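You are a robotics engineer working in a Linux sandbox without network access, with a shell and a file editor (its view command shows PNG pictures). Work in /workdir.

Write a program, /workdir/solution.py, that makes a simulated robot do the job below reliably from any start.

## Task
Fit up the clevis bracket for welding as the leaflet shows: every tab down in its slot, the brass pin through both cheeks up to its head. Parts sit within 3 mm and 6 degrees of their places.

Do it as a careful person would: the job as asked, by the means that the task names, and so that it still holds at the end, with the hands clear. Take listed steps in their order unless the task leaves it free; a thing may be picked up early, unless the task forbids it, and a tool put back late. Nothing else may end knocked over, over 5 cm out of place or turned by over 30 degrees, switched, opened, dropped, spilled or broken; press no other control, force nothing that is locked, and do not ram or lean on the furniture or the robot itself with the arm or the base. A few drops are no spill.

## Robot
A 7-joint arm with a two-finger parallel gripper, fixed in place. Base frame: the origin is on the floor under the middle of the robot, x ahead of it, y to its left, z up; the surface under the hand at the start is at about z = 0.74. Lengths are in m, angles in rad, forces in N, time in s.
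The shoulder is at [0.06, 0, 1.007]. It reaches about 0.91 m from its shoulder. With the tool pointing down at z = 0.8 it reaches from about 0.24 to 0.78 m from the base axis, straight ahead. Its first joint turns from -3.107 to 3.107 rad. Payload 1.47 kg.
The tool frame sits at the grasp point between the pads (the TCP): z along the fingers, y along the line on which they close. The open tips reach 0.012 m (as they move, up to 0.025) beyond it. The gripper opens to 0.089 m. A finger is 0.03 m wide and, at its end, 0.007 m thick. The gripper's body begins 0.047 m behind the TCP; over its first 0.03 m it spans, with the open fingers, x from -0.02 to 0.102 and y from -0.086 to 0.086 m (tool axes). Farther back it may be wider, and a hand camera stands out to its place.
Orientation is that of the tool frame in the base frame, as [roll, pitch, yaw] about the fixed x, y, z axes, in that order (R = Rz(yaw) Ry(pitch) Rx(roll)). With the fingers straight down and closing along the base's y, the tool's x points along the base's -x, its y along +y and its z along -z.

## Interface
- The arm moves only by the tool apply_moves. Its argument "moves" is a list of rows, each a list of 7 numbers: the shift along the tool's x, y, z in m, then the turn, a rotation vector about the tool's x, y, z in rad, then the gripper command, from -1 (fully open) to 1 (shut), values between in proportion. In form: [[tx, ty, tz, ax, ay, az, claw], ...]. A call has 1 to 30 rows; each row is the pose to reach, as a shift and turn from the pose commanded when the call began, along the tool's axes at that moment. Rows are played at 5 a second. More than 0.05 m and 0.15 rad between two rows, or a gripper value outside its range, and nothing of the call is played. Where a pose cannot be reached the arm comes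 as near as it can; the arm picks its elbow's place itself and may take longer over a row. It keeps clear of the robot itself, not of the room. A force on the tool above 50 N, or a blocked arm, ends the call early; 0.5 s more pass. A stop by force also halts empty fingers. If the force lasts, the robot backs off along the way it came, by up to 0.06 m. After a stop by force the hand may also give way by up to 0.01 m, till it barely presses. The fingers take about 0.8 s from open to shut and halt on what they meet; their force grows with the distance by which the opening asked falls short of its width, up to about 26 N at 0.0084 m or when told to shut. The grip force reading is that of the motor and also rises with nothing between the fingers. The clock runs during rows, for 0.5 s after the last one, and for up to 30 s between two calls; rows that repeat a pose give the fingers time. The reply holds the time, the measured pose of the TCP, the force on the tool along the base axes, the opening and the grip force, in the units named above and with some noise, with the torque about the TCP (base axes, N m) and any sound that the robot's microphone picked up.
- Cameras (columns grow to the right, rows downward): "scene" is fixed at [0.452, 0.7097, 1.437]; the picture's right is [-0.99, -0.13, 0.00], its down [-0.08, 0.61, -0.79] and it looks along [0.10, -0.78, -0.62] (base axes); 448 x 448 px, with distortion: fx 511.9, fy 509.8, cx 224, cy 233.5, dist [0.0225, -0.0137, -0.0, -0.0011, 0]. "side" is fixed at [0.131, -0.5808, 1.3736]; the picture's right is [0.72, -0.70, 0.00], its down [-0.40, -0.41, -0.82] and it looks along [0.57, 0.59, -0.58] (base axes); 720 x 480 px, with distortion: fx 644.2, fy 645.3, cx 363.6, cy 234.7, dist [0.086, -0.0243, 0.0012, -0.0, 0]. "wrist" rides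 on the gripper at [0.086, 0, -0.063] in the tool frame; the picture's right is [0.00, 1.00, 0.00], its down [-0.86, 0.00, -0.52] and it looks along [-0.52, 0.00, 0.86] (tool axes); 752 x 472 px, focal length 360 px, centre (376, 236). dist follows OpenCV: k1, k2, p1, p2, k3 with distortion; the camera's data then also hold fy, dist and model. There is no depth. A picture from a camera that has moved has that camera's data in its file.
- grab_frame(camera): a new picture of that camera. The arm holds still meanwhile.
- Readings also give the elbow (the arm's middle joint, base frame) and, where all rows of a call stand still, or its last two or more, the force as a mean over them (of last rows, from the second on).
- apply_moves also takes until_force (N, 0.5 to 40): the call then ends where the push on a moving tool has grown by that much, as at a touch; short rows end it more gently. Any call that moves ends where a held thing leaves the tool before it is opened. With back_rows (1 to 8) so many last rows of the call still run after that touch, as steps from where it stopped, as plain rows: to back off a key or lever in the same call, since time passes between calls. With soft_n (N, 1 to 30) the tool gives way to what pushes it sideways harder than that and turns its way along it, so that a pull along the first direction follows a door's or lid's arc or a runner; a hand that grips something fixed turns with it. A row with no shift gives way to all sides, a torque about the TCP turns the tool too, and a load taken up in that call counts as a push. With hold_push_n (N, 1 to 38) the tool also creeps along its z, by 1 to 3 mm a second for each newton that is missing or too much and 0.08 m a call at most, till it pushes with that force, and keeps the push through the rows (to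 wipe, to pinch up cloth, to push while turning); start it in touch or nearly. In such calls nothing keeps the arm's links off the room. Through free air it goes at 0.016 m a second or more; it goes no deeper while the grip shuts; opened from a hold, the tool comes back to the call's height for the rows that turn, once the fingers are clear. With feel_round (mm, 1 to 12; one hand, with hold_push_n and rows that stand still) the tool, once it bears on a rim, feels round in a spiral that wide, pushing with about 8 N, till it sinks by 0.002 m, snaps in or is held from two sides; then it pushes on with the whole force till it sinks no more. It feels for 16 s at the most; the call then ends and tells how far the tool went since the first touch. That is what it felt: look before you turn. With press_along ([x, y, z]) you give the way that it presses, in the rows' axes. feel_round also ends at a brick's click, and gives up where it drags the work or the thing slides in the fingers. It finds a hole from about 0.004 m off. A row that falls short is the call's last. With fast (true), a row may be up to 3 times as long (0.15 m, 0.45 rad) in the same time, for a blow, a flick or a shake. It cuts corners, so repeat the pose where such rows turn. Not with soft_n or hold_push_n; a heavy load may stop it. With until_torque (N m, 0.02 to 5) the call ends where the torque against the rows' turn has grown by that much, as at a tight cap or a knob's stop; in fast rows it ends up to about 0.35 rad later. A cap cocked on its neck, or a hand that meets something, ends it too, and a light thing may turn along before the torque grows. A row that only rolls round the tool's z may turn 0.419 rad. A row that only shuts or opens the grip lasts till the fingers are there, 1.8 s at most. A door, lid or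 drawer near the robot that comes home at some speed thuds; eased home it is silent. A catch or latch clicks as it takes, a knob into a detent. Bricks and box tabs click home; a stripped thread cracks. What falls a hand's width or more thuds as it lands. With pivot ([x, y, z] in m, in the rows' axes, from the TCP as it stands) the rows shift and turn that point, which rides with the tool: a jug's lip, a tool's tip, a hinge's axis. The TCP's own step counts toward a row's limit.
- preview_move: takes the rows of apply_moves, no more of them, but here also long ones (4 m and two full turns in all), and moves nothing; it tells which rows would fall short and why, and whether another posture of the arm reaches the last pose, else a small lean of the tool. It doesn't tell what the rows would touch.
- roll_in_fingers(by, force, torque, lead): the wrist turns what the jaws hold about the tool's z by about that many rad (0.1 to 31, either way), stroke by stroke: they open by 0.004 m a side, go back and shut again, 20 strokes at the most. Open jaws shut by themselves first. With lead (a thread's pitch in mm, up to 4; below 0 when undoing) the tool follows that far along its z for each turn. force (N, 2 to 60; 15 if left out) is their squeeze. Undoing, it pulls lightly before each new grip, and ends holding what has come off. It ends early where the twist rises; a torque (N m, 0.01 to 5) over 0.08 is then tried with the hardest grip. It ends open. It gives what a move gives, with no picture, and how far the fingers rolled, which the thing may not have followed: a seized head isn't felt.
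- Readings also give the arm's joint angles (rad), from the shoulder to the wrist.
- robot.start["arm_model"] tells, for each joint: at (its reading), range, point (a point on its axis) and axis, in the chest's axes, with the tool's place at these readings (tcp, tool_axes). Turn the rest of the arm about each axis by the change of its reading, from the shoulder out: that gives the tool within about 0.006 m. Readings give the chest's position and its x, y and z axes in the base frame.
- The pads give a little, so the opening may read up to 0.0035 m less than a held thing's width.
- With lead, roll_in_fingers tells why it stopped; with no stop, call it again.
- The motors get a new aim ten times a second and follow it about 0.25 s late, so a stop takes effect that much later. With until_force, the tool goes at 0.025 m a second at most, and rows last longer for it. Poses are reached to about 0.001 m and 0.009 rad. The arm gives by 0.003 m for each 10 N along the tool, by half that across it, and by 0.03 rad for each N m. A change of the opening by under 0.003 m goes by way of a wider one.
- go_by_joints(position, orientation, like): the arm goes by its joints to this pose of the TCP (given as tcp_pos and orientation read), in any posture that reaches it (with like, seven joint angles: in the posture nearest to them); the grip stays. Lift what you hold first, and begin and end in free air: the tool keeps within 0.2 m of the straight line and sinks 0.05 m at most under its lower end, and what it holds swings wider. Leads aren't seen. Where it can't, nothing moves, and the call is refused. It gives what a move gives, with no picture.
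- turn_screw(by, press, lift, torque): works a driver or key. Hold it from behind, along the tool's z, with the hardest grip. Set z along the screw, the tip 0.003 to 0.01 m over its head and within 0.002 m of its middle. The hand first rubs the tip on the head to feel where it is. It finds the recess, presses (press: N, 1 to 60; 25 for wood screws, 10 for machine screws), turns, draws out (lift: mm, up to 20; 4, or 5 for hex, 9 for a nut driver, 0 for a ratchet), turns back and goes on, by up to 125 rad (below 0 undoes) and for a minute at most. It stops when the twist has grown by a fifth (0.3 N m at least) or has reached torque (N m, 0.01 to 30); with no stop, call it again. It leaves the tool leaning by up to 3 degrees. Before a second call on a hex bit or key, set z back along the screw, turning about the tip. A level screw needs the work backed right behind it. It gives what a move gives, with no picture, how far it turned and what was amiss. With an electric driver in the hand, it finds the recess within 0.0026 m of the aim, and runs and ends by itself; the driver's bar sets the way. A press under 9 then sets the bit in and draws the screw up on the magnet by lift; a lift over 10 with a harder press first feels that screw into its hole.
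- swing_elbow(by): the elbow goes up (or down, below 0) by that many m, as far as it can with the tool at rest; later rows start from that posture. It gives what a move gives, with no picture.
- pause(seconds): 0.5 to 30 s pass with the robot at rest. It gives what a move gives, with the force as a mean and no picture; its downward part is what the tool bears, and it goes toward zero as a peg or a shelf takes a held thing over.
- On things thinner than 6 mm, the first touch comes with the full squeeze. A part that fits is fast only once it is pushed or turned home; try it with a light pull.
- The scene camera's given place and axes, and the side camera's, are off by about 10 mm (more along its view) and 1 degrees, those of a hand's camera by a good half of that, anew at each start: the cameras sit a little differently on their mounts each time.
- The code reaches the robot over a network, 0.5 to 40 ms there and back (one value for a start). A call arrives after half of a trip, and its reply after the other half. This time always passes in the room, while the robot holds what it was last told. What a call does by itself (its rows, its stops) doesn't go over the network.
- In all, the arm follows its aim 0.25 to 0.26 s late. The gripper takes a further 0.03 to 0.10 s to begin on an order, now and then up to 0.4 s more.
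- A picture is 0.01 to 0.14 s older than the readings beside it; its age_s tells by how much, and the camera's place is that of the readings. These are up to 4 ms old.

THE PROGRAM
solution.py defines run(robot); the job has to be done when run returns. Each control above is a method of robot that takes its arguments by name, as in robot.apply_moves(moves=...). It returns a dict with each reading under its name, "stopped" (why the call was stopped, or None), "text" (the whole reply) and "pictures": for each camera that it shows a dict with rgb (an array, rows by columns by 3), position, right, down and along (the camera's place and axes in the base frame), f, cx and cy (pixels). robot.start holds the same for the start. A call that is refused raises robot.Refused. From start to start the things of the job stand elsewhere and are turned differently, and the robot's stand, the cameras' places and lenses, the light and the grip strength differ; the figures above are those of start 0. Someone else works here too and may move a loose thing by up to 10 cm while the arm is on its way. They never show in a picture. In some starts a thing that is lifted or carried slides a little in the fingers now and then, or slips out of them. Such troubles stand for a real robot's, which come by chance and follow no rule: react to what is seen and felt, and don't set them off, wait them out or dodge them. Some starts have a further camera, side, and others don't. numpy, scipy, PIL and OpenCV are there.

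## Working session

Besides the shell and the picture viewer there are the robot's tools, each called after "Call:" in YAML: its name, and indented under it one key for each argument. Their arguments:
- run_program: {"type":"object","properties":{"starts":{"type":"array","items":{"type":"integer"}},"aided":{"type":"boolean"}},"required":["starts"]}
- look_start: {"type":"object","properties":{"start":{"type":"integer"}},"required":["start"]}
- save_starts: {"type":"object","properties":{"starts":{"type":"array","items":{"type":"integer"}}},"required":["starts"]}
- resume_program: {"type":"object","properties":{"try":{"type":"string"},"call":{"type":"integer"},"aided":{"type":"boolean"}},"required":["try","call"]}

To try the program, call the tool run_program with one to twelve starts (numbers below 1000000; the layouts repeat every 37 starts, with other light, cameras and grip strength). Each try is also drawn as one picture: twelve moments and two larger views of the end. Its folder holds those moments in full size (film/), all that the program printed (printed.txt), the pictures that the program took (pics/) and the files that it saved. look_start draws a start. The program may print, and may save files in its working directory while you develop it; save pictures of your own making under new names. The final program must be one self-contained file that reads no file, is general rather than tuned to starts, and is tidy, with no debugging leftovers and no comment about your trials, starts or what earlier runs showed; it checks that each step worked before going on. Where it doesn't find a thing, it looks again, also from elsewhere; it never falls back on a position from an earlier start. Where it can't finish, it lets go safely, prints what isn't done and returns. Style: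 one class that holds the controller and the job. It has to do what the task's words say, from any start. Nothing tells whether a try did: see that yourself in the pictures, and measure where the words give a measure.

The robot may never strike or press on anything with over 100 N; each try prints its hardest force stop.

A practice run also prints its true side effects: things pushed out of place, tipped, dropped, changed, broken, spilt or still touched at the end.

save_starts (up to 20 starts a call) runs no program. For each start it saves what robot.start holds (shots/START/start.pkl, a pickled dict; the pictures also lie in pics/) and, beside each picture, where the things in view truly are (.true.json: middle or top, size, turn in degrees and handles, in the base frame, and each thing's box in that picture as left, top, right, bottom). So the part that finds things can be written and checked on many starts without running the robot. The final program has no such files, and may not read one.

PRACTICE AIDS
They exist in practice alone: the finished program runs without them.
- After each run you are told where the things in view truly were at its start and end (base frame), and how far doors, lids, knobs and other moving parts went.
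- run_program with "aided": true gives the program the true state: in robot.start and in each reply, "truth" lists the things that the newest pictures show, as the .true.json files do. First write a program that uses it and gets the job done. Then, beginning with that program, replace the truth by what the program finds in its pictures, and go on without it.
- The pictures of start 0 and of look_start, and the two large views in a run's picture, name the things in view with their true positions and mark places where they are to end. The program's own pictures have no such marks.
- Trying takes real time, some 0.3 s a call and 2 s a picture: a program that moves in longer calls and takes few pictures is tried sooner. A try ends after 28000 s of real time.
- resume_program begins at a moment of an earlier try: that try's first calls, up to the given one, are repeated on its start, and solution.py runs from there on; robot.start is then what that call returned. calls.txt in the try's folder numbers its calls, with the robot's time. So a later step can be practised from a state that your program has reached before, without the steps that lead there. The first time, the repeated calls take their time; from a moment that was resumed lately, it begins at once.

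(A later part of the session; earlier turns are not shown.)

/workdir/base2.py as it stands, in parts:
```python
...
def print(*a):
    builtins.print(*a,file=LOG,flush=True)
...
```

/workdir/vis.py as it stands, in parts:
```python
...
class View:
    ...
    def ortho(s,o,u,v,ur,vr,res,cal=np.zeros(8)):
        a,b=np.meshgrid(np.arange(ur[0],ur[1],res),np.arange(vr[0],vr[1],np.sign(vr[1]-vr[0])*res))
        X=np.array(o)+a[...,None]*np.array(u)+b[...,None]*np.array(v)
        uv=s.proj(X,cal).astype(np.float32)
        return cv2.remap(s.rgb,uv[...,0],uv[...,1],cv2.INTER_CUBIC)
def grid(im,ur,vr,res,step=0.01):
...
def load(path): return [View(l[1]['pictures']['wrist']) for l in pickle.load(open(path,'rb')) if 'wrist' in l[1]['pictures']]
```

```bash
cd /workdir && cat vis.py && cat calib.py && cat kin.py && cat solution.py
```

```text
import numpy as np, cv2, pickle
from scipy.spatial.transform import Rotation as Rot
from scipy.ndimage import map_coordinates, gaussian_filter
from scipy.optimize import least_squares
class View:
    def __init__(s,pic):
        s.rgb=pic['rgb']; s.p=np.array(pic['position']); R=np.array([pic['right'],pic['down'],pic['along']]).T
        u,_,v=np.linalg.svd(R); s.R=u@v; s.f=pic['f']; s.c=np.array([pic['cx'],pic['cy']])
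        s.gray=s.rgb.astype(float).mean(2)
    def pose(s,cal):
        return s.p+s.R@cal[:3], s.R@Rot.from_rotvec(cal[3:6]).as_matrix()
    def proj(s,X,cal=np.zeros(8)):
        p,R=s.pose(cal); Y=(X-p)@R; x=Y[...,:2]/Y[...,2:]
        x=x*(1+cal[7]*(x**2).sum(-1,keepdims=True))
        return s.c+s.f*(1+cal[6])*x-0.5
    def ortho(s,o,u,v,ur,vr,res,cal=np.zeros(8)):
        a,b=np.meshgrid(np.arange(ur[0],ur[1],res),np.arange(vr[0],vr[1],np.sign(vr[1]-vr[0])*res))
        X=np.array(o)+a[...,None]*np.array(u)+b[...,None]*np.array(v)
        uv=s.proj(X,cal).astype(np.float32)
        return cv2.remap(s.rgb,uv[...,0],uv[...,1],cv2.INTER_CUBIC)
def grid(im,ur,vr,res,step=0.01):
    im=np.ascontiguousarray(im[...,::-1]); sg=np.sign(vr[1]-vr[0])
    for k in range(-30,31):
        x=int(round((k*step-ur[0])/res)); y=int(round((k*step-vr[0])/res*sg))
        if 0<=x<im.shape[1]:
            im[::4,x]=(0,255,0); cv2.putText(im,str(round(k*step*1000)),(x+2,12),0,0.4,(0,255,255))
        if 0<=y<im.shape[0]:
            im[y,::4]=(0,255,0); cv2.putText(im,str(round(k*step*1000)),(2,y-2),0,0.4,(0,255,255))
    return im
def load(path): return [View(l[1]['pictures']['wrist']) for l in pickle.load(open(path,'rb')) if 'wrist' in l[1]['pictures']]
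from vis import *
def rect_edges(cx,cy,hx,hy,step=0.002,margin=0.001):
    P=[];N=[]
    for sx in(-1,1):
        n=max(2,int(2*(hy-margin)/step)+1)
        for t in np.linspace(-1,1,n): P.append([cx+sx*hx,cy+t*(hy-margin),0]);N.append([sx,0,0])
        n=max(2,int(2*(hx-margin)/step)+1)
        for t in np.linspace(-1,1,n): P.append([cx+t*(hx-margin),cy+sx*hy,0]);N.append([0,sx,0])
    return P,N
def rect_fixed(cx,cy,hx,hy,nx,ny):
    P=[];N=[]
    for sx in(-1,1):
        for t in np.linspace(-1,1,ny): P.append([cx+sx*hx,cy+t*(hy-.0012),0]);N.append([sx,0,0])
        for t in np.linspace(-1,1,nx): P.append([cx+t*(hx-.0012),cy+sx*hy,0]);N.append([0,sx,0])
    return P,N
G0=np.array([3.15,9.15,24,22.1,10.15,4.15,28,45.7,3.15,9.15])
def model(g):
    g=g/1000
    P,N=rect_fixed(0,0,g[0],g[1],3,8)
    for a in(-1,1):
        for b in(-1,1):
            p,n=rect_fixed(a*g[2],b*g[3],g[4],g[5],9,4);P+=p;N+=n
            p,n=rect_fixed(a*g[6],b*g[7],g[8],g[9],3,8);P+=p;N+=n
    return np.array(P),np.array(N,float)
def find(v,X,Nn,cal,rng):
    T=np.cross(Nn,[0,0,1.])
    u=v.proj(X,cal); t=v.proj(X+T*1e-4,cal)-u; t/=np.linalg.norm(t,axis=1)[:,None]
    n=np.c_[-t[:,1],t[:,0]]; n*=np.sign(((v.proj(X+Nn*1e-4,cal)-u)*n).sum(1))[:,None]
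    s=np.arange(-rng-1,rng+1.01,0.25)
    pts=u[:,None,None]+s[None,:,None,None]*n[:,None,None]+np.array([-1,0,1])[None,None,:,None]*t[:,None,None]
    prof=map_coordinates(gaussian_filter(v.gray,0.6),[pts[...,1],pts[...,0]],order=3,mode='nearest').mean(2)
    g=np.gradient(prof,axis=1)*4
    k=g[:,4:-4].argmax(1)+4; i=np.arange(len(k))
    a,b,c=g[i,k-1],g[i,k],g[i,k+1]; off=np.clip(0.5*(a-c)/np.minimum(a-2*b+c,-1e-9),-1,1)
    d=s[k]+off*0.25
    ok=(b>3)&(k>4)&(k<len(s)-5)&(u[:,0]>5)&(u[:,0]<745)&(u[:,1]>5)&(u[:,1]<466)
    return u+d[:,None]*n,n,ok
def place(P,b): return P@Rot.from_rotvec([0,0,b[3]]).as_matrix().T+b[:3]
if __name__=='__main__':
    V=load('runs/006_start0/log.pkl'); V5=load('runs/005_start0/log.pkl')
    vs=[V[i] for i in (0,1,2,3,4,5,15,16)]+[V5[i] for i in (1,2,3,4)]
    P,N=model(G0)
    # initial: per view template match
    obs=[]
    for v in vs:
        res=0.0005
        im=v.ortho([.575,0,.758],[0,1,0],[1,0,0],(-.1,.1),(-.08,.08),res).astype(np.float32).mean(2)
        th=(im<gaussian_filter(im,12)*0.8).astype(np.uint8)
        n,lab,st,ce=cv2.connectedComponentsWithStats(th)
        c=np.array([[ce[i][1]*res-.08,ce[i][0]*res-.1] for i in range(1,n) if 300<st[i,4]<900])
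        M=np.array([[0,0]]+[[a*.024,b*.0221] for a in(-1,1) for b in(-1,1)]+[[a*.028,b*.0457] for a in(-1,1) for b in(-1,1)])
        best=max(c,key=lambda o:(np.linalg.norm(M[:,None]*1.03+o-c[None],axis=2).min(1)<.003).sum())
        D=np.linalg.norm(M[:,None]*1.03+best-c[None],axis=2); m=D.min(1)<.004
        uv=v.proj(np.c_[c[D.argmin(1)[m]]+[.575,0],np.full(m.sum(),.758)])
        obs.append((np.c_[M[m],np.zeros(m.sum())],uv)); print(m.sum(),best)
    def f(x): return np.concatenate([(v.proj(place(X,x[6:10]),np.r_[x[:6],0,0])-uv).ravel() for v,(X,uv) in zip(vs,obs)])
    r=least_squares(f,np.r_[np.zeros(6),.575,0,.758,0]); print(r.x.round(4),r.fun.std())
    for free in ([0,0],[1,0],[1,1]):
      x=np.r_[r.x[:6],0,0,r.x[6:],G0]
      for rng in (3,2,1.5):
        P,N=model(x[12:]); O=[find(v,place(P,x[8:12]),N,x[:8],rng) for v in vs]
        def f(x,sep=False):
            X=place(model(x[12:])[0],x[8:12])
            out=[((v.proj(X,x[:8])-u)*n).sum(1)[ok] for v,(u,n,ok) in zip(vs,O)]
            return out if sep else np.r_[np.concatenate(out),x[6:8]*1e6*(1-np.array(free))]
        rr=least_squares(f,x,loss='soft_l1',f_scale=0.2,x_scale=np.r_[np.full(12,1e-3),np.ones(10)]); x=rr.x
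      print('cal',(x[:8]*1000).round(2),'base',(x[8:12]*1000).round(2),'geo',x[12:].round(2)); print([f'{len(o)}:{o.std():.2f}' for o in f(x,True)])
      if free==[0,0]: np.save('cal0.npy',x)
    # per view residual shift
    x=np.load('cal0.npy'); P,N=model(x[12:])
    for v in vs:
        u,n,ok=find(v,place(P,x[8:12]),N,x[:8],2)
        q=least_squares(lambda b:((v.proj(place(P,b),x[:8])-u)*n).sum(1)[ok],x[8:12],loss='soft_l1',f_scale=.2,x_scale=1e-3)
        print(((q.x-x[8:12])*1000).round(2),q.fun.std().round(2))
import numpy as np, pickle
from scipy.spatial.transform import Rotation as Rot
from scipy.optimize import least_squares
class Kin:
    def __init__(s,start):
        m=start['arm_model']; s.q0=np.array(m['at']); s.lim=np.array(m['range']); s.P=np.array(m['point']); s.A=np.array(m['axis']); s.A/=np.linalg.norm(s.A,axis=1)[:,None]
        s.t=np.array(m['tcp']); s.R=np.array(m['tool_axes']).T; s.c=np.array(start['chest position'])
    def fk(s,q):
        R=np.eye(3); t=np.zeros(3)
        for i in range(7):
            Ri=Rot.from_rotvec(s.A[i]*(q[i]-s.q0[i])).as_matrix()
            t=t+R@(s.P[i]-Ri@s.P[i]); R=R@Ri
        return R@s.t+t+s.c, R@s.R
    def ik(s,p,R,q,w=0.002):
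        q=np.clip(q,s.lim[:,0]+0.051,s.lim[:,1]-0.051)
        def f(x):
            a,b=s.fk(x); return np.r_[a-p,0.3*Rot.from_matrix(b@R.T).as_rotvec(),w*(x-q)]
        r=least_squares(f,q,bounds=(s.lim[:,0]+0.05,s.lim[:,1]-0.05))
        return r.x,np.linalg.norm(r.fun[:6])
def Rdown(yaw=0,tilt=0,roll=0):
    return Rot.from_euler('z',yaw).as_matrix()@np.diag([-1.,1,-1])@Rot.from_euler('yx',[tilt,roll]).as_matrix()
if __name__=='__main__':
    st=pickle.load(open('shots/0/start.pkl','rb')); K=Kin(st)
    L=pickle.load(open('runs/005_start0/log.pkl','rb'))
    for n,o,r in L[::2]:
        p,R=K.fk(r['joint angles']); Rm=Rot.from_euler('xyz',r['orientation']).as_matrix()
        print(n,((p-r['tcp_pos'])*1000).round(1),Rot.from_matrix(R@Rm.T).as_rotvec().round(4))
    for s in range(0,37,2):
        d=pickle.load(open(f'shots/{s}/start.pkl','rb')); print(s,d['joint angles'],d['elbow'])
    for p in ([.729,-.331,.79],[.729,-.281,.79],[.675,.393,.83],[.625,.443,.83],[.679,-.331,.79],[.729,-.277,.79]):
        for tilt in (0,-0.05,-0.1,-0.15):
            out=[]
            for q in ([1.6,-1.2,-1.3,1.3,-1.2,1.6,-2.3],[-1.6,-1.2,1.3,1.3,1.2,1.6,2.3]):
                x,e=K.ik(np.array(p),Rdown(0,tilt),np.array(q),0.0005); out.append(f'{e*1000:.1f} {x.round(2)}')
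            print(p,tilt,*out)
import numpy as np, pickle
from scipy.spatial.transform import Rotation as Rot
H=np.pi/2
import builtins
LOG=open('dbg.txt','w')
def print(*a):
    builtins.print(*a,file=LOG,flush=True)
def Rdown(yaw=0,tilt=0,roll=0):
    return Rot.from_euler('z',yaw).as_matrix()@np.diag([-1.,1,-1])@Rot.from_euler('yx',[tilt,roll]).as_matrix()
def claw(w): return float(np.clip(1-2*w/0.089,-1,1))
UP=np.array([0,0,1.])
class C:
    def __init__(s,robot):
        s.r=robot; s.take(robot.start); s.claw=-1; s.log=[]; s.cp=s.p; s.cR=s.R; s.yaw=0; s.tilt=0
    def take(s,o):
        s.last=o; s.p=np.array(o['tcp_pos']); s.R=Rot.from_euler('xyz',o['orientation']).as_matrix(); s.q=np.array(o['joint angles']); return o
    def move(s,p,yaw=None,tilt=None,step=0.03,hold=0,**k):
        yaw=s.yaw if yaw is None else yaw; tilt=s.tilt if tilt is None else tilt; p=np.array(p,float)
        if abs(yaw-s.yaw)>2.5:
            s.move((s.cp+p)/2,(yaw+s.yaw)/2,(tilt+s.tilt)/2,step)
        n=int(max(1,np.ceil(np.linalg.norm(p-s.cp)/step),np.ceil(np.hypot(yaw-s.yaw,tilt-s.tilt)/0.12)))
        rows=[]
        for t in np.arange(1,n+1)/n:
            R=Rdown(s.yaw+t*(yaw-s.yaw),s.tilt+t*(tilt-s.tilt))
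            rows.append([*(s.cR.T@(p-s.cp)*t),*Rot.from_matrix(s.cR.T@R).as_rotvec(),s.claw])
        rows+=rows[-1:]*hold
        s.take(s.r.apply_moves(moves=rows,**k))
        R=Rdown(yaw,tilt); e=s.p-p; w=Rot.from_matrix(s.R@R.T).as_rotvec()
        s.yaw,s.tilt=yaw,tilt
        if s.last['stopped'] or k.get('hold_push_n') or k.get('soft_n') or np.linalg.norm(e)>0.004: s.cp=s.p
        else: s.cp=p
        s.cR=R if np.linalg.norm(w)<0.02 and not k.get('hold_push_n') else s.R
        print(f"{s.last['time']:.0f} mv",np.round(p,4),'e',(e*1000).round(1),(w*1000).round(0),(s.last['stopped'] or '')[:60],s.last['force'],s.q[[0,2,3,6]].round(2),s.last['width'])
        ex=[l for l in s.last['text'].split('\n') if l.split(':')[0] not in ('time','tcp_pos','orientation','force','torque','width','gripper_force','joint angles','elbow','chest position','chest axes','mean force',"joints allow a turn about the tool's z of") and not l.startswith('stopped')]
        if ex: print('     ',ex)
    def joints(s,p,yaw,like):
        R=Rdown(yaw); s.take(s.r.go_by_joints(position=list(p),orientation=list(Rot.from_matrix(R).as_euler('xyz')),like=like)); s.cp=np.array(p); s.cR=R; s.yaw=yaw; s.tilt=0
    def grip(s,claw,n=1):
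        s.claw=claw; s.take(s.r.apply_moves(moves=[[0]*6+[claw]]*n)); print('grip',round(claw,2),s.last['width'],s.last['gripper_force'],s.last['force'],s.p)
    def snap(s,name,cam='wrist'):
        o=s.r.grab_frame(camera=cam); s.log.append((name,o,s.last)); return o
    def align(s,off,goal,n=3):
        for i in range(n):
            e=goal-(s.p+s.R@off)
            if np.linalg.norm(e[:2])<0.0004: break
            s.move(s.cp+[e[0],e[1],0],hold=1)
        print('   aligned',((goal-(s.p+s.R@off))*1000).round(2))
    def tilt_for(s,p,yaw):
        for t in np.arange(0,0.3,0.01):
            for sg in (1,-1):
                w=p-Rdown(yaw,sg*t)[:,2]*0.247-[0.06,0,1.007]
                if np.hypot(np.hypot(*w[:2])-0.076,w[2])<0.638: return sg*t
    def near(s,name,p):
        T=[t for t in s.snap(name)['truth'] if t['name']==name]
        if not T: print('   NOT SEEN'); return None
        t=min(T,key=lambda t:np.linalg.norm(np.array(t['centre'])-p))
        print('   truth',name,t['centre'],t['yaw'],t['tilt'],'in tool',(s.R.T@(np.array(t['centre'])-s.p)*1000).round(1)); return t
    def plate(s,name,foot,u,gu,gz,yaw0,goal,yaw1):
        tcp=foot+np.array(u)*gu+UP*gz
        tilt=s.tilt_for(tcp+UP*.0,yaw0); print('==',name,'tilt',tilt)
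        tcp=tcp-UP*0.05-Rdown(yaw0,tilt)[:,2]*0.025
        s.claw=claw(0.026)
        s.move([tcp[0]-.05,tcp[1],0.9],yaw0,tilt); s.move(tcp+UP*.045)
        s.near(name,foot)
        s.move(tcp,until_force=10)
        s.grip(1,2)
        off=s.R.T@(foot-s.p)
        s.near(name,foot)
        s.move(s.cp+UP*.015,until_force=20)
        s.move([s.cp[0]-.02,s.cp[1],max(0.86+gz,0.9)-.02])
        s.near(name,s.p)
        R=Rdown(yaw1,tilt); t=goal-R@off
        s.move([t[0],t[1],s.cp[2]],yaw1)
        s.near(name,s.p)
        if s.last['width']<0.003: print('DROPPED'); s.snap('x','scene'); s.snap('x','side'); return False
        out=np.array([0,0 if name[0]=='w' else np.sign(goal[1]-s.B[1])*.004,0]); s.move(t+UP*.05+out); s.move(t+UP*.016+out,until_force=8); s.move(t+UP*.012,hold=1)
        s.align(off,goal+UP*.012)
        s.near(name,s.p)
        s.move(s.cp-UP*.015,until_force=10)
        d=(s.p+s.R@off-goal); print('   foot',(d*1000).round(2))
        if d[2]>0.001:
            s.move(s.cp,hold=3,hold_push_n=12,feel_round=4,press_along=list(s.R.T@-UP))
            d=(s.p+s.R@off-goal); print('   foot after feel',(d*1000).round(2))
        s.grip(claw(0.016),3)
        s.move(s.cp+UP*.05,until_force=10); t=s.near(name,goal)
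        s.move([s.cp[0],s.cp[1],.9])
        return True

def run(robot):
    c=C(robot)
    c.joints([0.45,0.0,1.0],H,[0,0.1,0,1.9,0,1.2,1.57])
    for w in (0.089,0.084,0.075,0.06,0.045,0.03,0.015,0.004):
        c.claw=claw(w); c.move([0.44,0,0.775],hold=3)
        c.move([0.44,0,0.745],step=0.002,until_force=4); c.take(robot.pause(seconds=1))
        builtins.print(w,c.last['width'],c.p[2],c.last['mean force'])
    for yaw in (H,2*H):
        for w in (0.089,0.036,0.008):
            c.claw=claw(w); c.move([0.47,0.3,1.05],yaw,hold=5); c.snap('g','scene'); c.snap('g')
    pickle.dump(c.log,open('log.pkl','wb'))
```

View /workdir/start0/pics/000_scene.png

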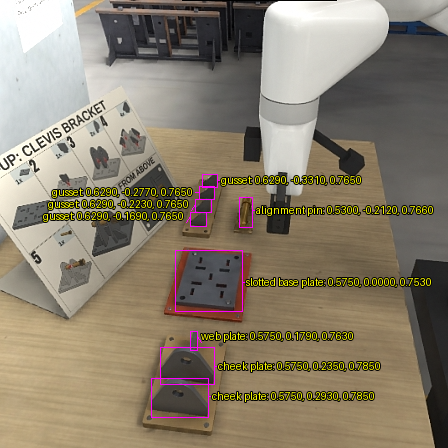

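View /workdir/start0/pics/000_wrist.png

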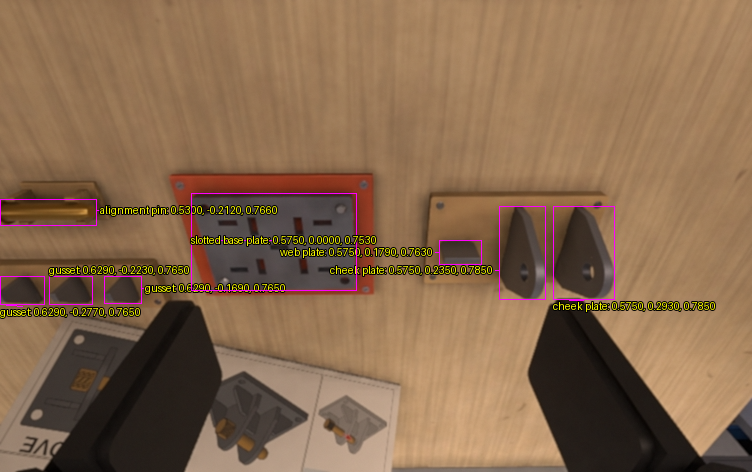

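```bash
cd /workdir && ls runs/011_start0 runs/011_start0/pics && python3 -c "
import pickle,cv2,numpy as np
L=pickle.load(open('runs/011_start0/log.pkl','rb'))
ims=[]
for i in range(0,12,2):
    im=L[i][1]['pictures']['scene']['rgb']
    ims.append(cv2.resize(im[...,::-1],None,fx=1.4,fy=1.4,interpolation=cv2.INTER_CUBIC))
cv2.imwrite('v/a.png',np.vstack([np.hstack(ims[:3]),np.hstack(ims[3:])]))
ims=[L[i][1]['pictures']['wrist']['rgb'][...,::-1] for i in (1,3,5,7)]
cv2.imwrite('v/b.png',np.vstack([np.hstack(ims[:2]),np.hstack(ims[2:])]))
"
```

```text
runs/011_start0:
calls.txt
dbg.txt
film
film.png
log.pkl
pics
printed.txt
solution.py

runs/011_start0/pics:
000_scene.json
000_scene.png
000_side.json
000_side.png
000_wrist.json
000_wrist.png
036_scene.json
036_scene.png
037_wrist.json
037_wrist.png
039_scene.json
039_scene.png
040_wrist.json
040_wrist.png
042_scene.json
042_scene.png
043_wrist.json
043_wrist.png
045_scene.json
045_scene.png
046_wrist.json
046_wrist.png
048_scene.json
048_scene.png
049_wrist.json
049_wrist.png
051_scene.json
051_scene.png
052_wrist.json
052_wrist.png
```

View /workdir/v/a.png

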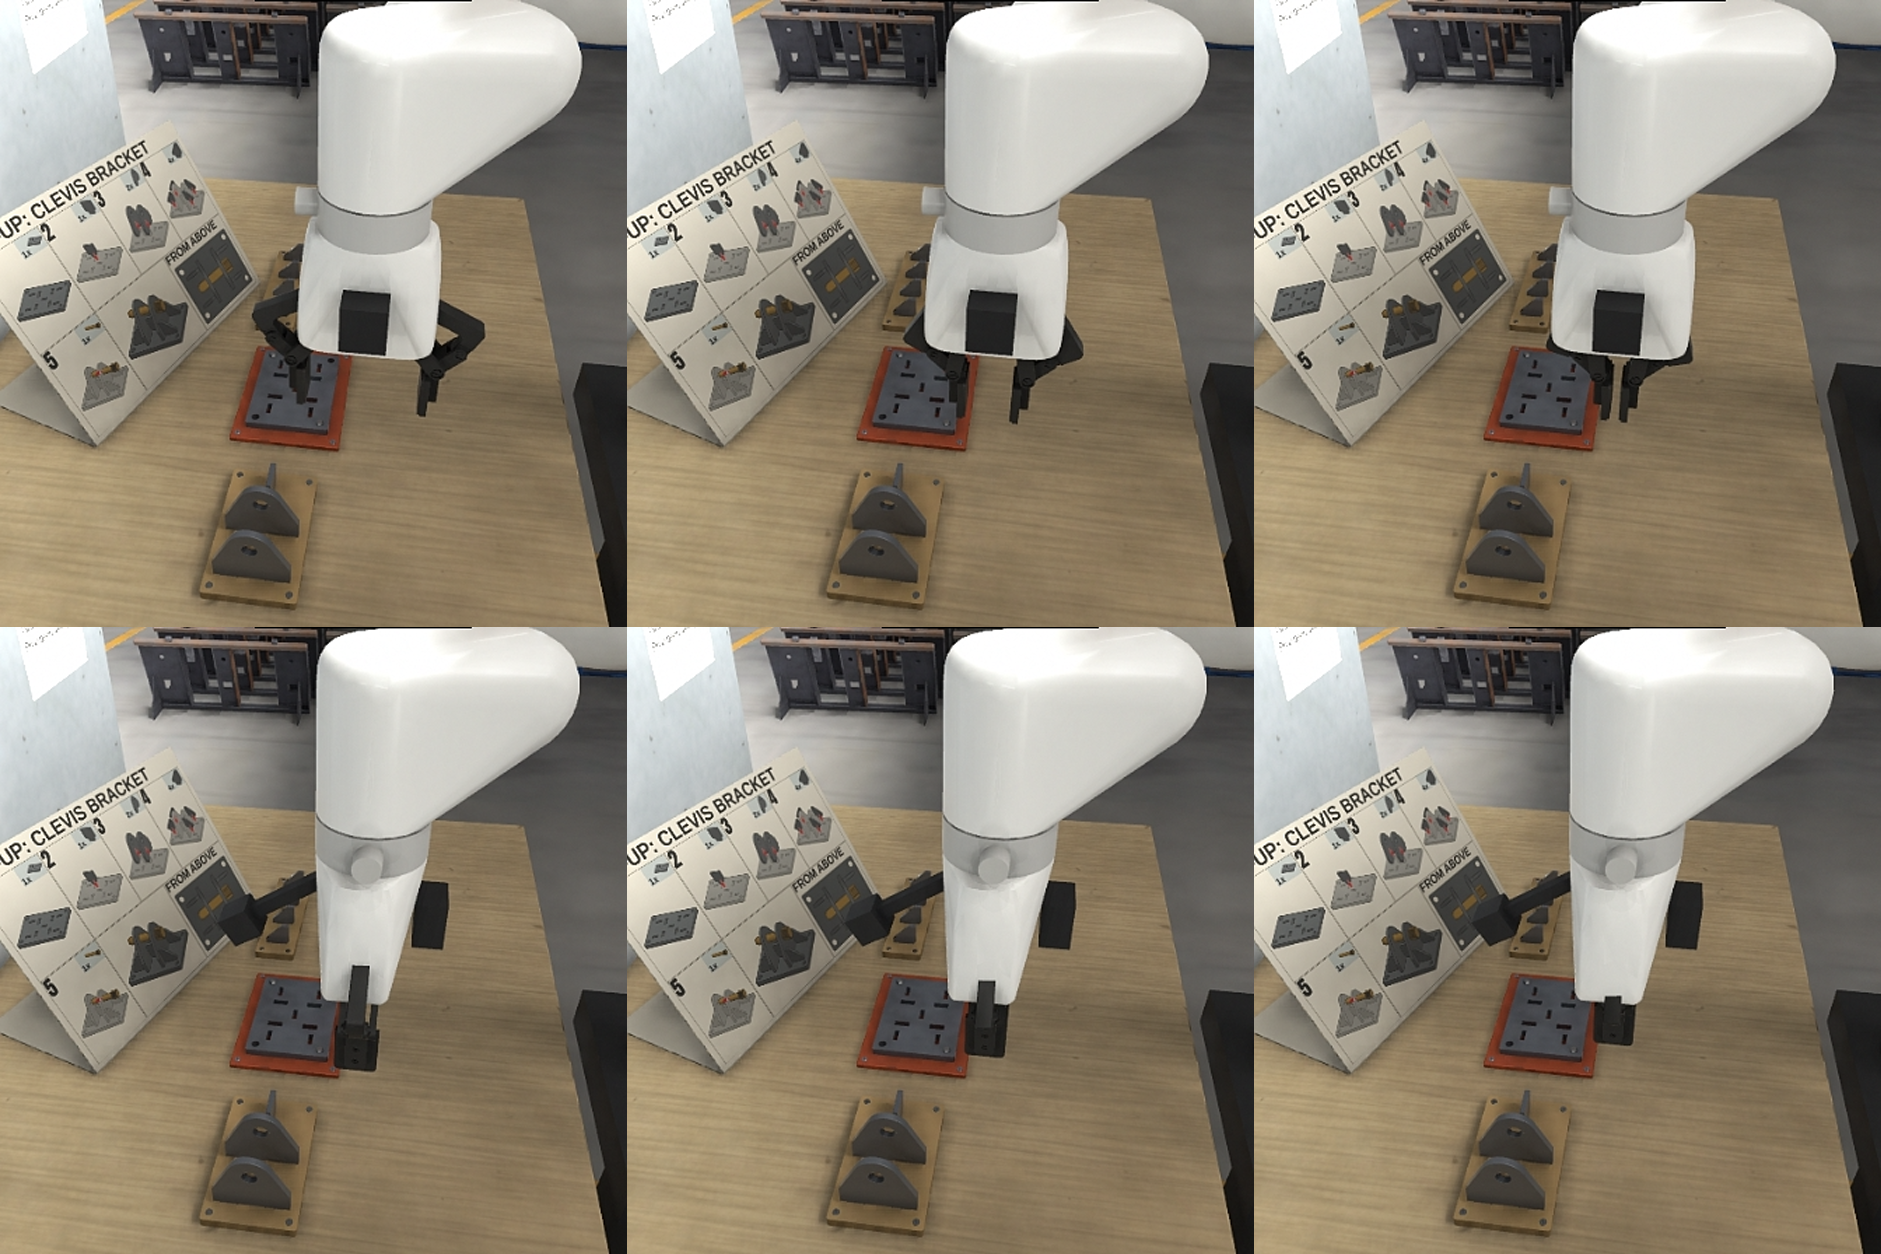

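View /workdir/v/b.png

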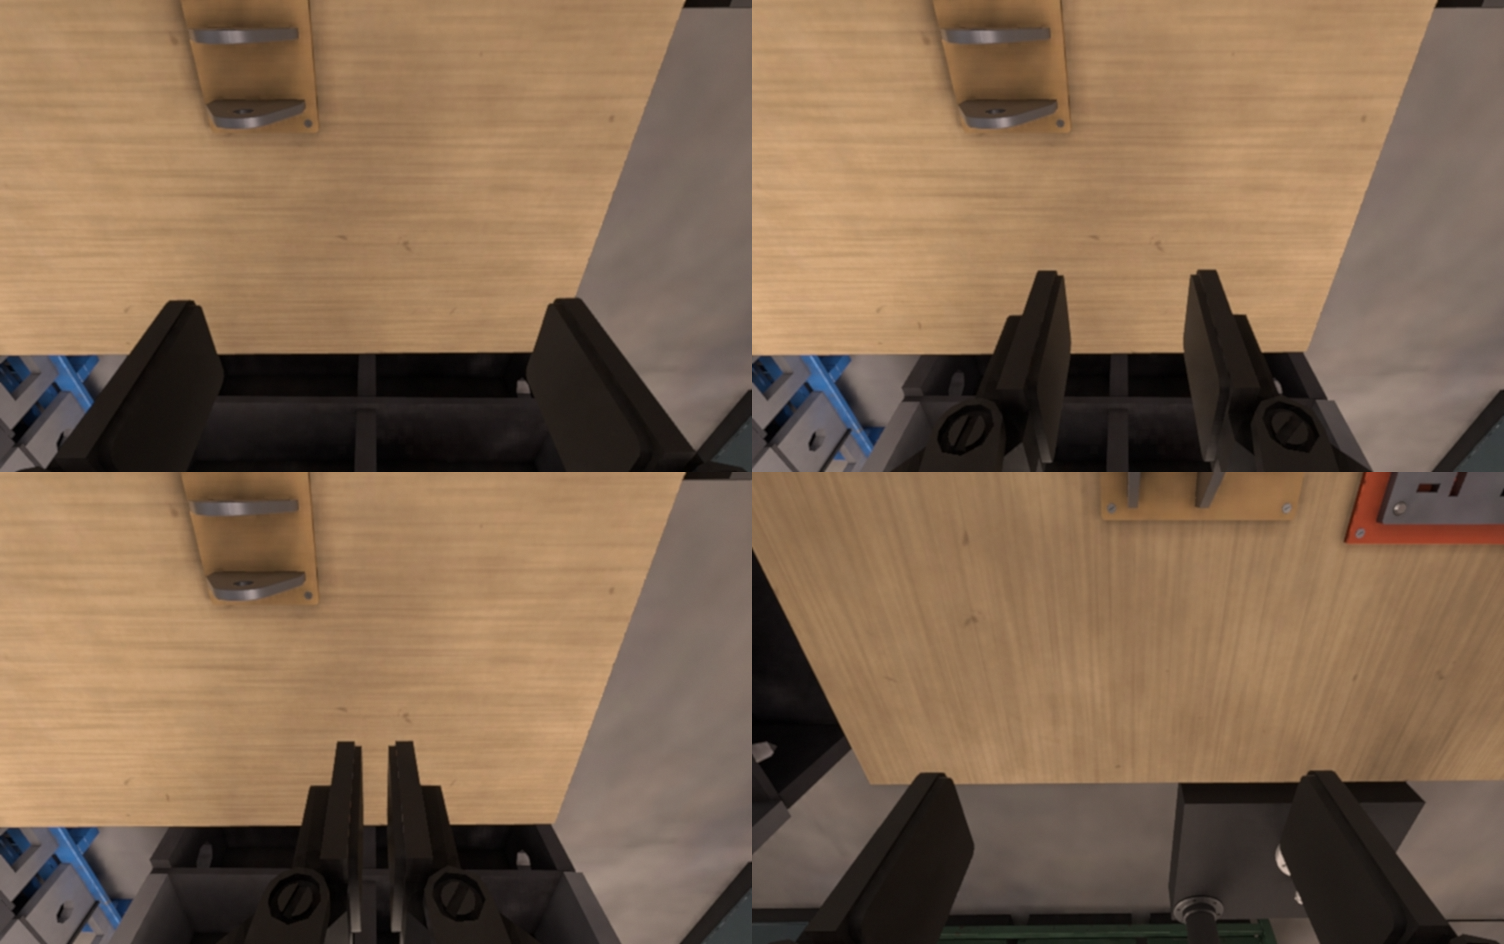

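```bash
cd /workdir && python3 -c "
import pickle,cv2,numpy as np
from vis import *
L=pickle.load(open('runs/011_start0/log.pkl','rb'))
out=[]
for i in (0,2,4,6,10):
    pic=L[i][1]['pictures']['scene']; r=L[i][2]
    v=View(pic); R=Rot.from_euler('xyz',r['orientation']).as_matrix(); p=np.array(r['tcp_pos'])
    u=R[:,1] if i<6 else R[:,0]
    o=p+(R[:,0]*-0.0 if i<6 else 0)
    im=v.ortho(o,u,R[:,2],(-.12,.13),(-.2,.05),.00065)
    im=(255*(im/255.)**0.55).astype(np.uint8)
    out.append(grid(im,(-.12,.13),(-.2,.05),.00065,0.02))
out.append(out[0]*0)
cv2.imwrite('v/a.png',cv2.resize(np.vstack([np.hstack(out[:3]),np.hstack(out[3:])]),None,fx=1.5,fy=1.5))
"
```

```text
(no output)
```

View /workdir/v/a.png

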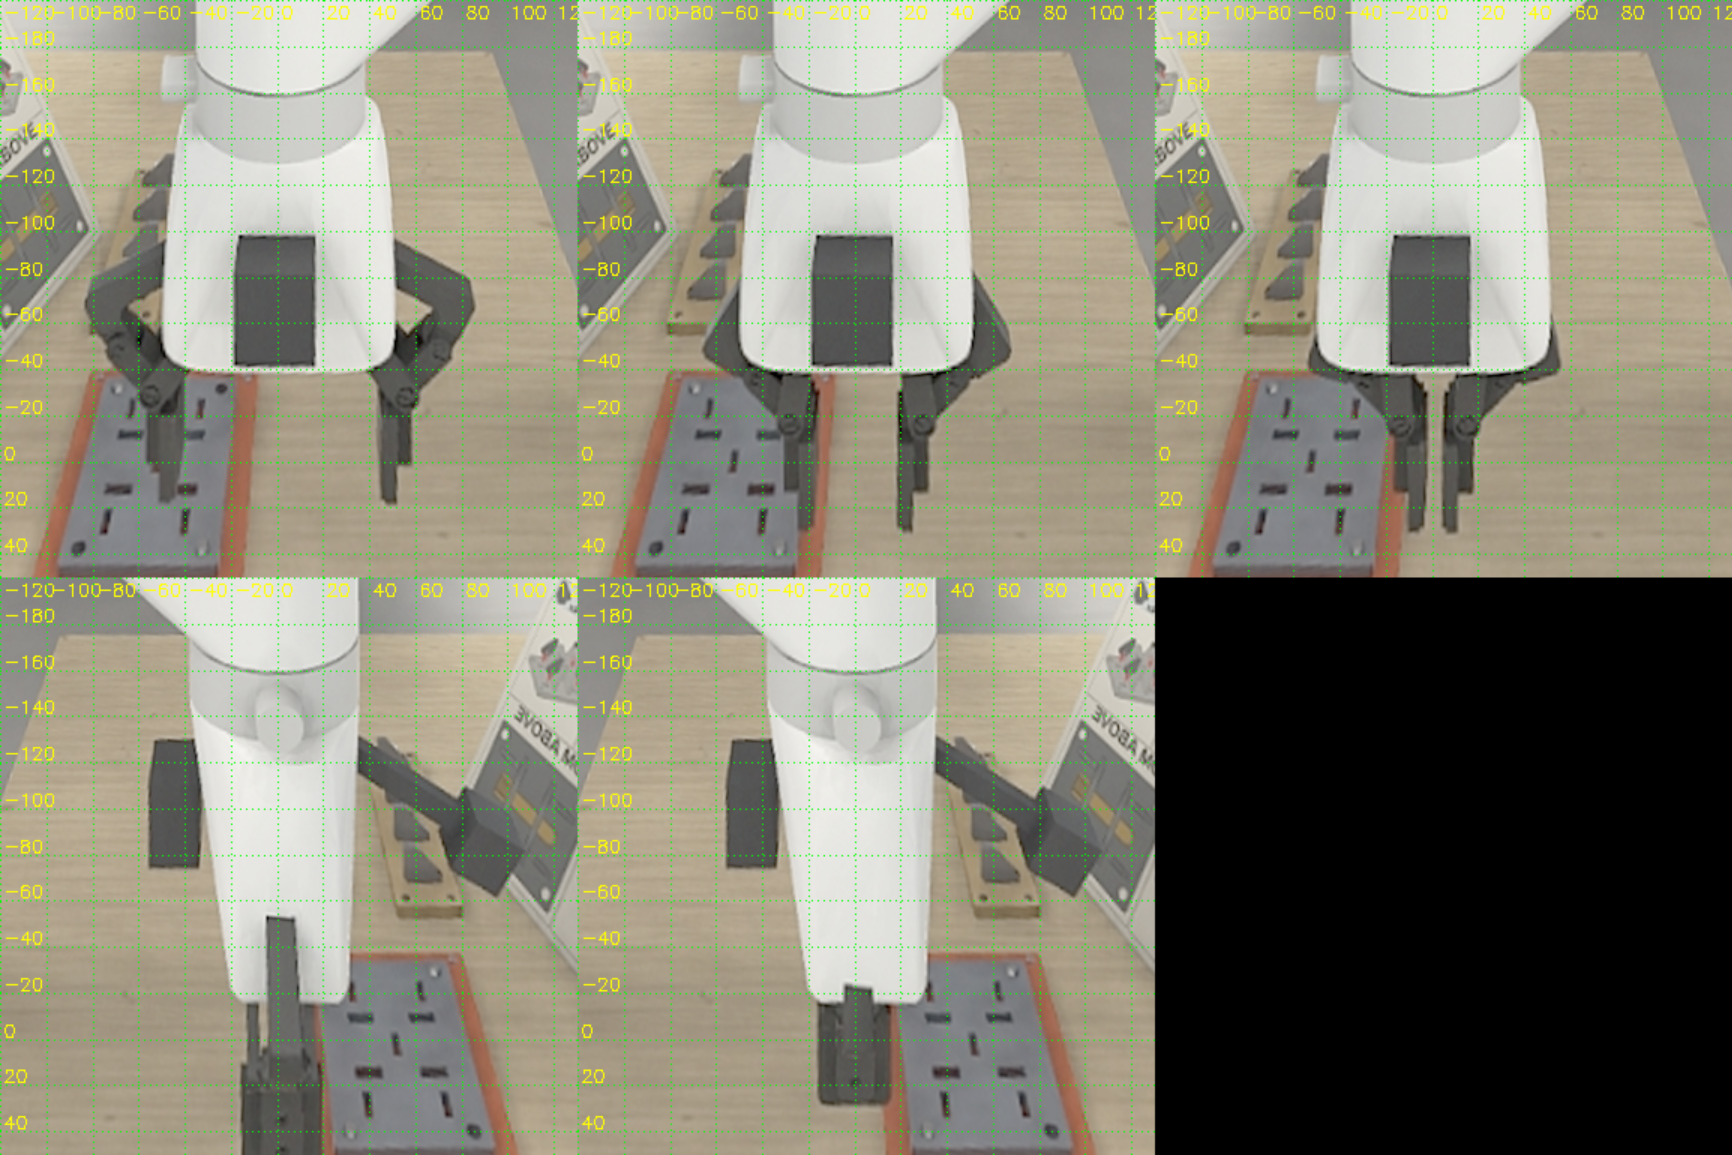

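```bash
cd /workdir && cat slips.py; for d in runs/009_start* runs/010_start*; do echo $d; python3 - <<EOF
import pickle,numpy as np
from scipy.spatial.transform import Rotation as Rot
try: L=pickle.load(open('$d/log.pkl','rb'))
except Exception as e: print(e); raise SystemExit
prev=None
for i,(n,o,r) in enumerate(L):
    if 'truth' not in o or not(0.003<r['width']<0.03) or r['gripper_force']<10: prev=None; continue
    R=Rot.from_euler('xyz',r['orientation']).as_matrix(); p=np.array(r['tcp_pos'])
    T=[t for t in o['truth'] if t['name']==n]
    if not T: continue
    t=min(T,key=lambda t:np.linalg.norm(np.array(t['centre'])-p)); d=R.T@(np.array(t['centre'])-p)*1000
    if prev is not None and np.linalg.norm(d-prev)>1.6: print('  ',i,n,prev.round(1),d.round(1),t['tilt'],r['time'])
    prev=d
print('   n',len(L))
EOF
done
```

```text
import re,glob,sys
for f in sorted(glob.glob('runs/010_*/dbg.txt')+glob.glob('runs/009_*/printed.txt')):
    out=[]
    for blk in open(f).read().split('== ')[1:]:
        T=re.findall(r'truth .*\] (\S+) (\S+) in tool \[(.*)\]',blk)
        v=[[float(x) for x in t[2].split()]+[int(t[1])] for t in T]
        n=4 if blk[0]!='p' else 3
        if len(v)>n and 'DROPPED' not in blk:
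            d=[round(a-b,1) for a,b in zip(v[n],v[1])]
            if max(map(abs,d[:3]))>1.6 or abs(d[3])>2: out.append((blk[0],d))
        if 'after feel' in blk: out.append(blk[0]+'feel')
    print(f[5:16],out)
runs/009_start1
   16 cheek plate [ 0.8 -0.2 31.7] [ 0.6  0.4 39.2] 0 71.5
   23 gusset [ 1.9 -0.2 29.2] [ 2.2  0.3 32.4] 2 127.0
   46 alignment pin [41.5  0.3 12.6] [41.6 -0.5 14.1] 88 268.8
   n 48
runs/009_start10
   n 48
runs/009_start13
   n 19
runs/009_start2
   10 cheek plate [ 0.8  0.4 33.2] [-0.1  0.3 38.8] 0 42.1
   n 19
runs/009_start3
   n 48
runs/009_start9
   n 48
runs/010_start11
   n 48
runs/010_start12
   n 48
runs/010_start14
   n 48
runs/010_start39
   29 gusset [ 1.7 -0.3 24.9] [ 1.2  0.2 29.2] 1 115.1
   33 gusset [-0.   0.3 24.3] [ 0.1 -0.1 39.6] 0 149.6
   35 gusset [ 0.   0.  39.3] [-1.3 -0.4 37.1] 7 165.8
   n 48
runs/010_start4
   n 48
runs/010_start5
   n 31
runs/010_start50
   n 48
runs/010_start6
   n 48
runs/010_start7
   n 48
runs/010_start8
   n 48
```

```bash
cd /workdir && python3 -c "
import pickle,cv2,numpy as np
out=[]
for d,ii in (('009_start1',(3,5,14,16,22,23)),('010_start39',(28,29,32,33,35,45)),('010_start7',(3,5,8,11,20,23))):
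    L=pickle.load(open(f'runs/{d}/log.pkl','rb'))
    row=[]
    for i in ii:
        im=L[i][1]['pictures']['wrist']['rgb'][20:472,270:480]
        im=(255*(im/255.)**0.7).astype(np.uint8)
        row.append(cv2.resize(im[...,::-1],None,fx=1.4,fy=1.4,interpolation=cv2.INTER_CUBIC))
    out.append(np.hstack(row))
cv2.imwrite('v/a.png',np.vstack(out))
"
```

```text
(no output)
```

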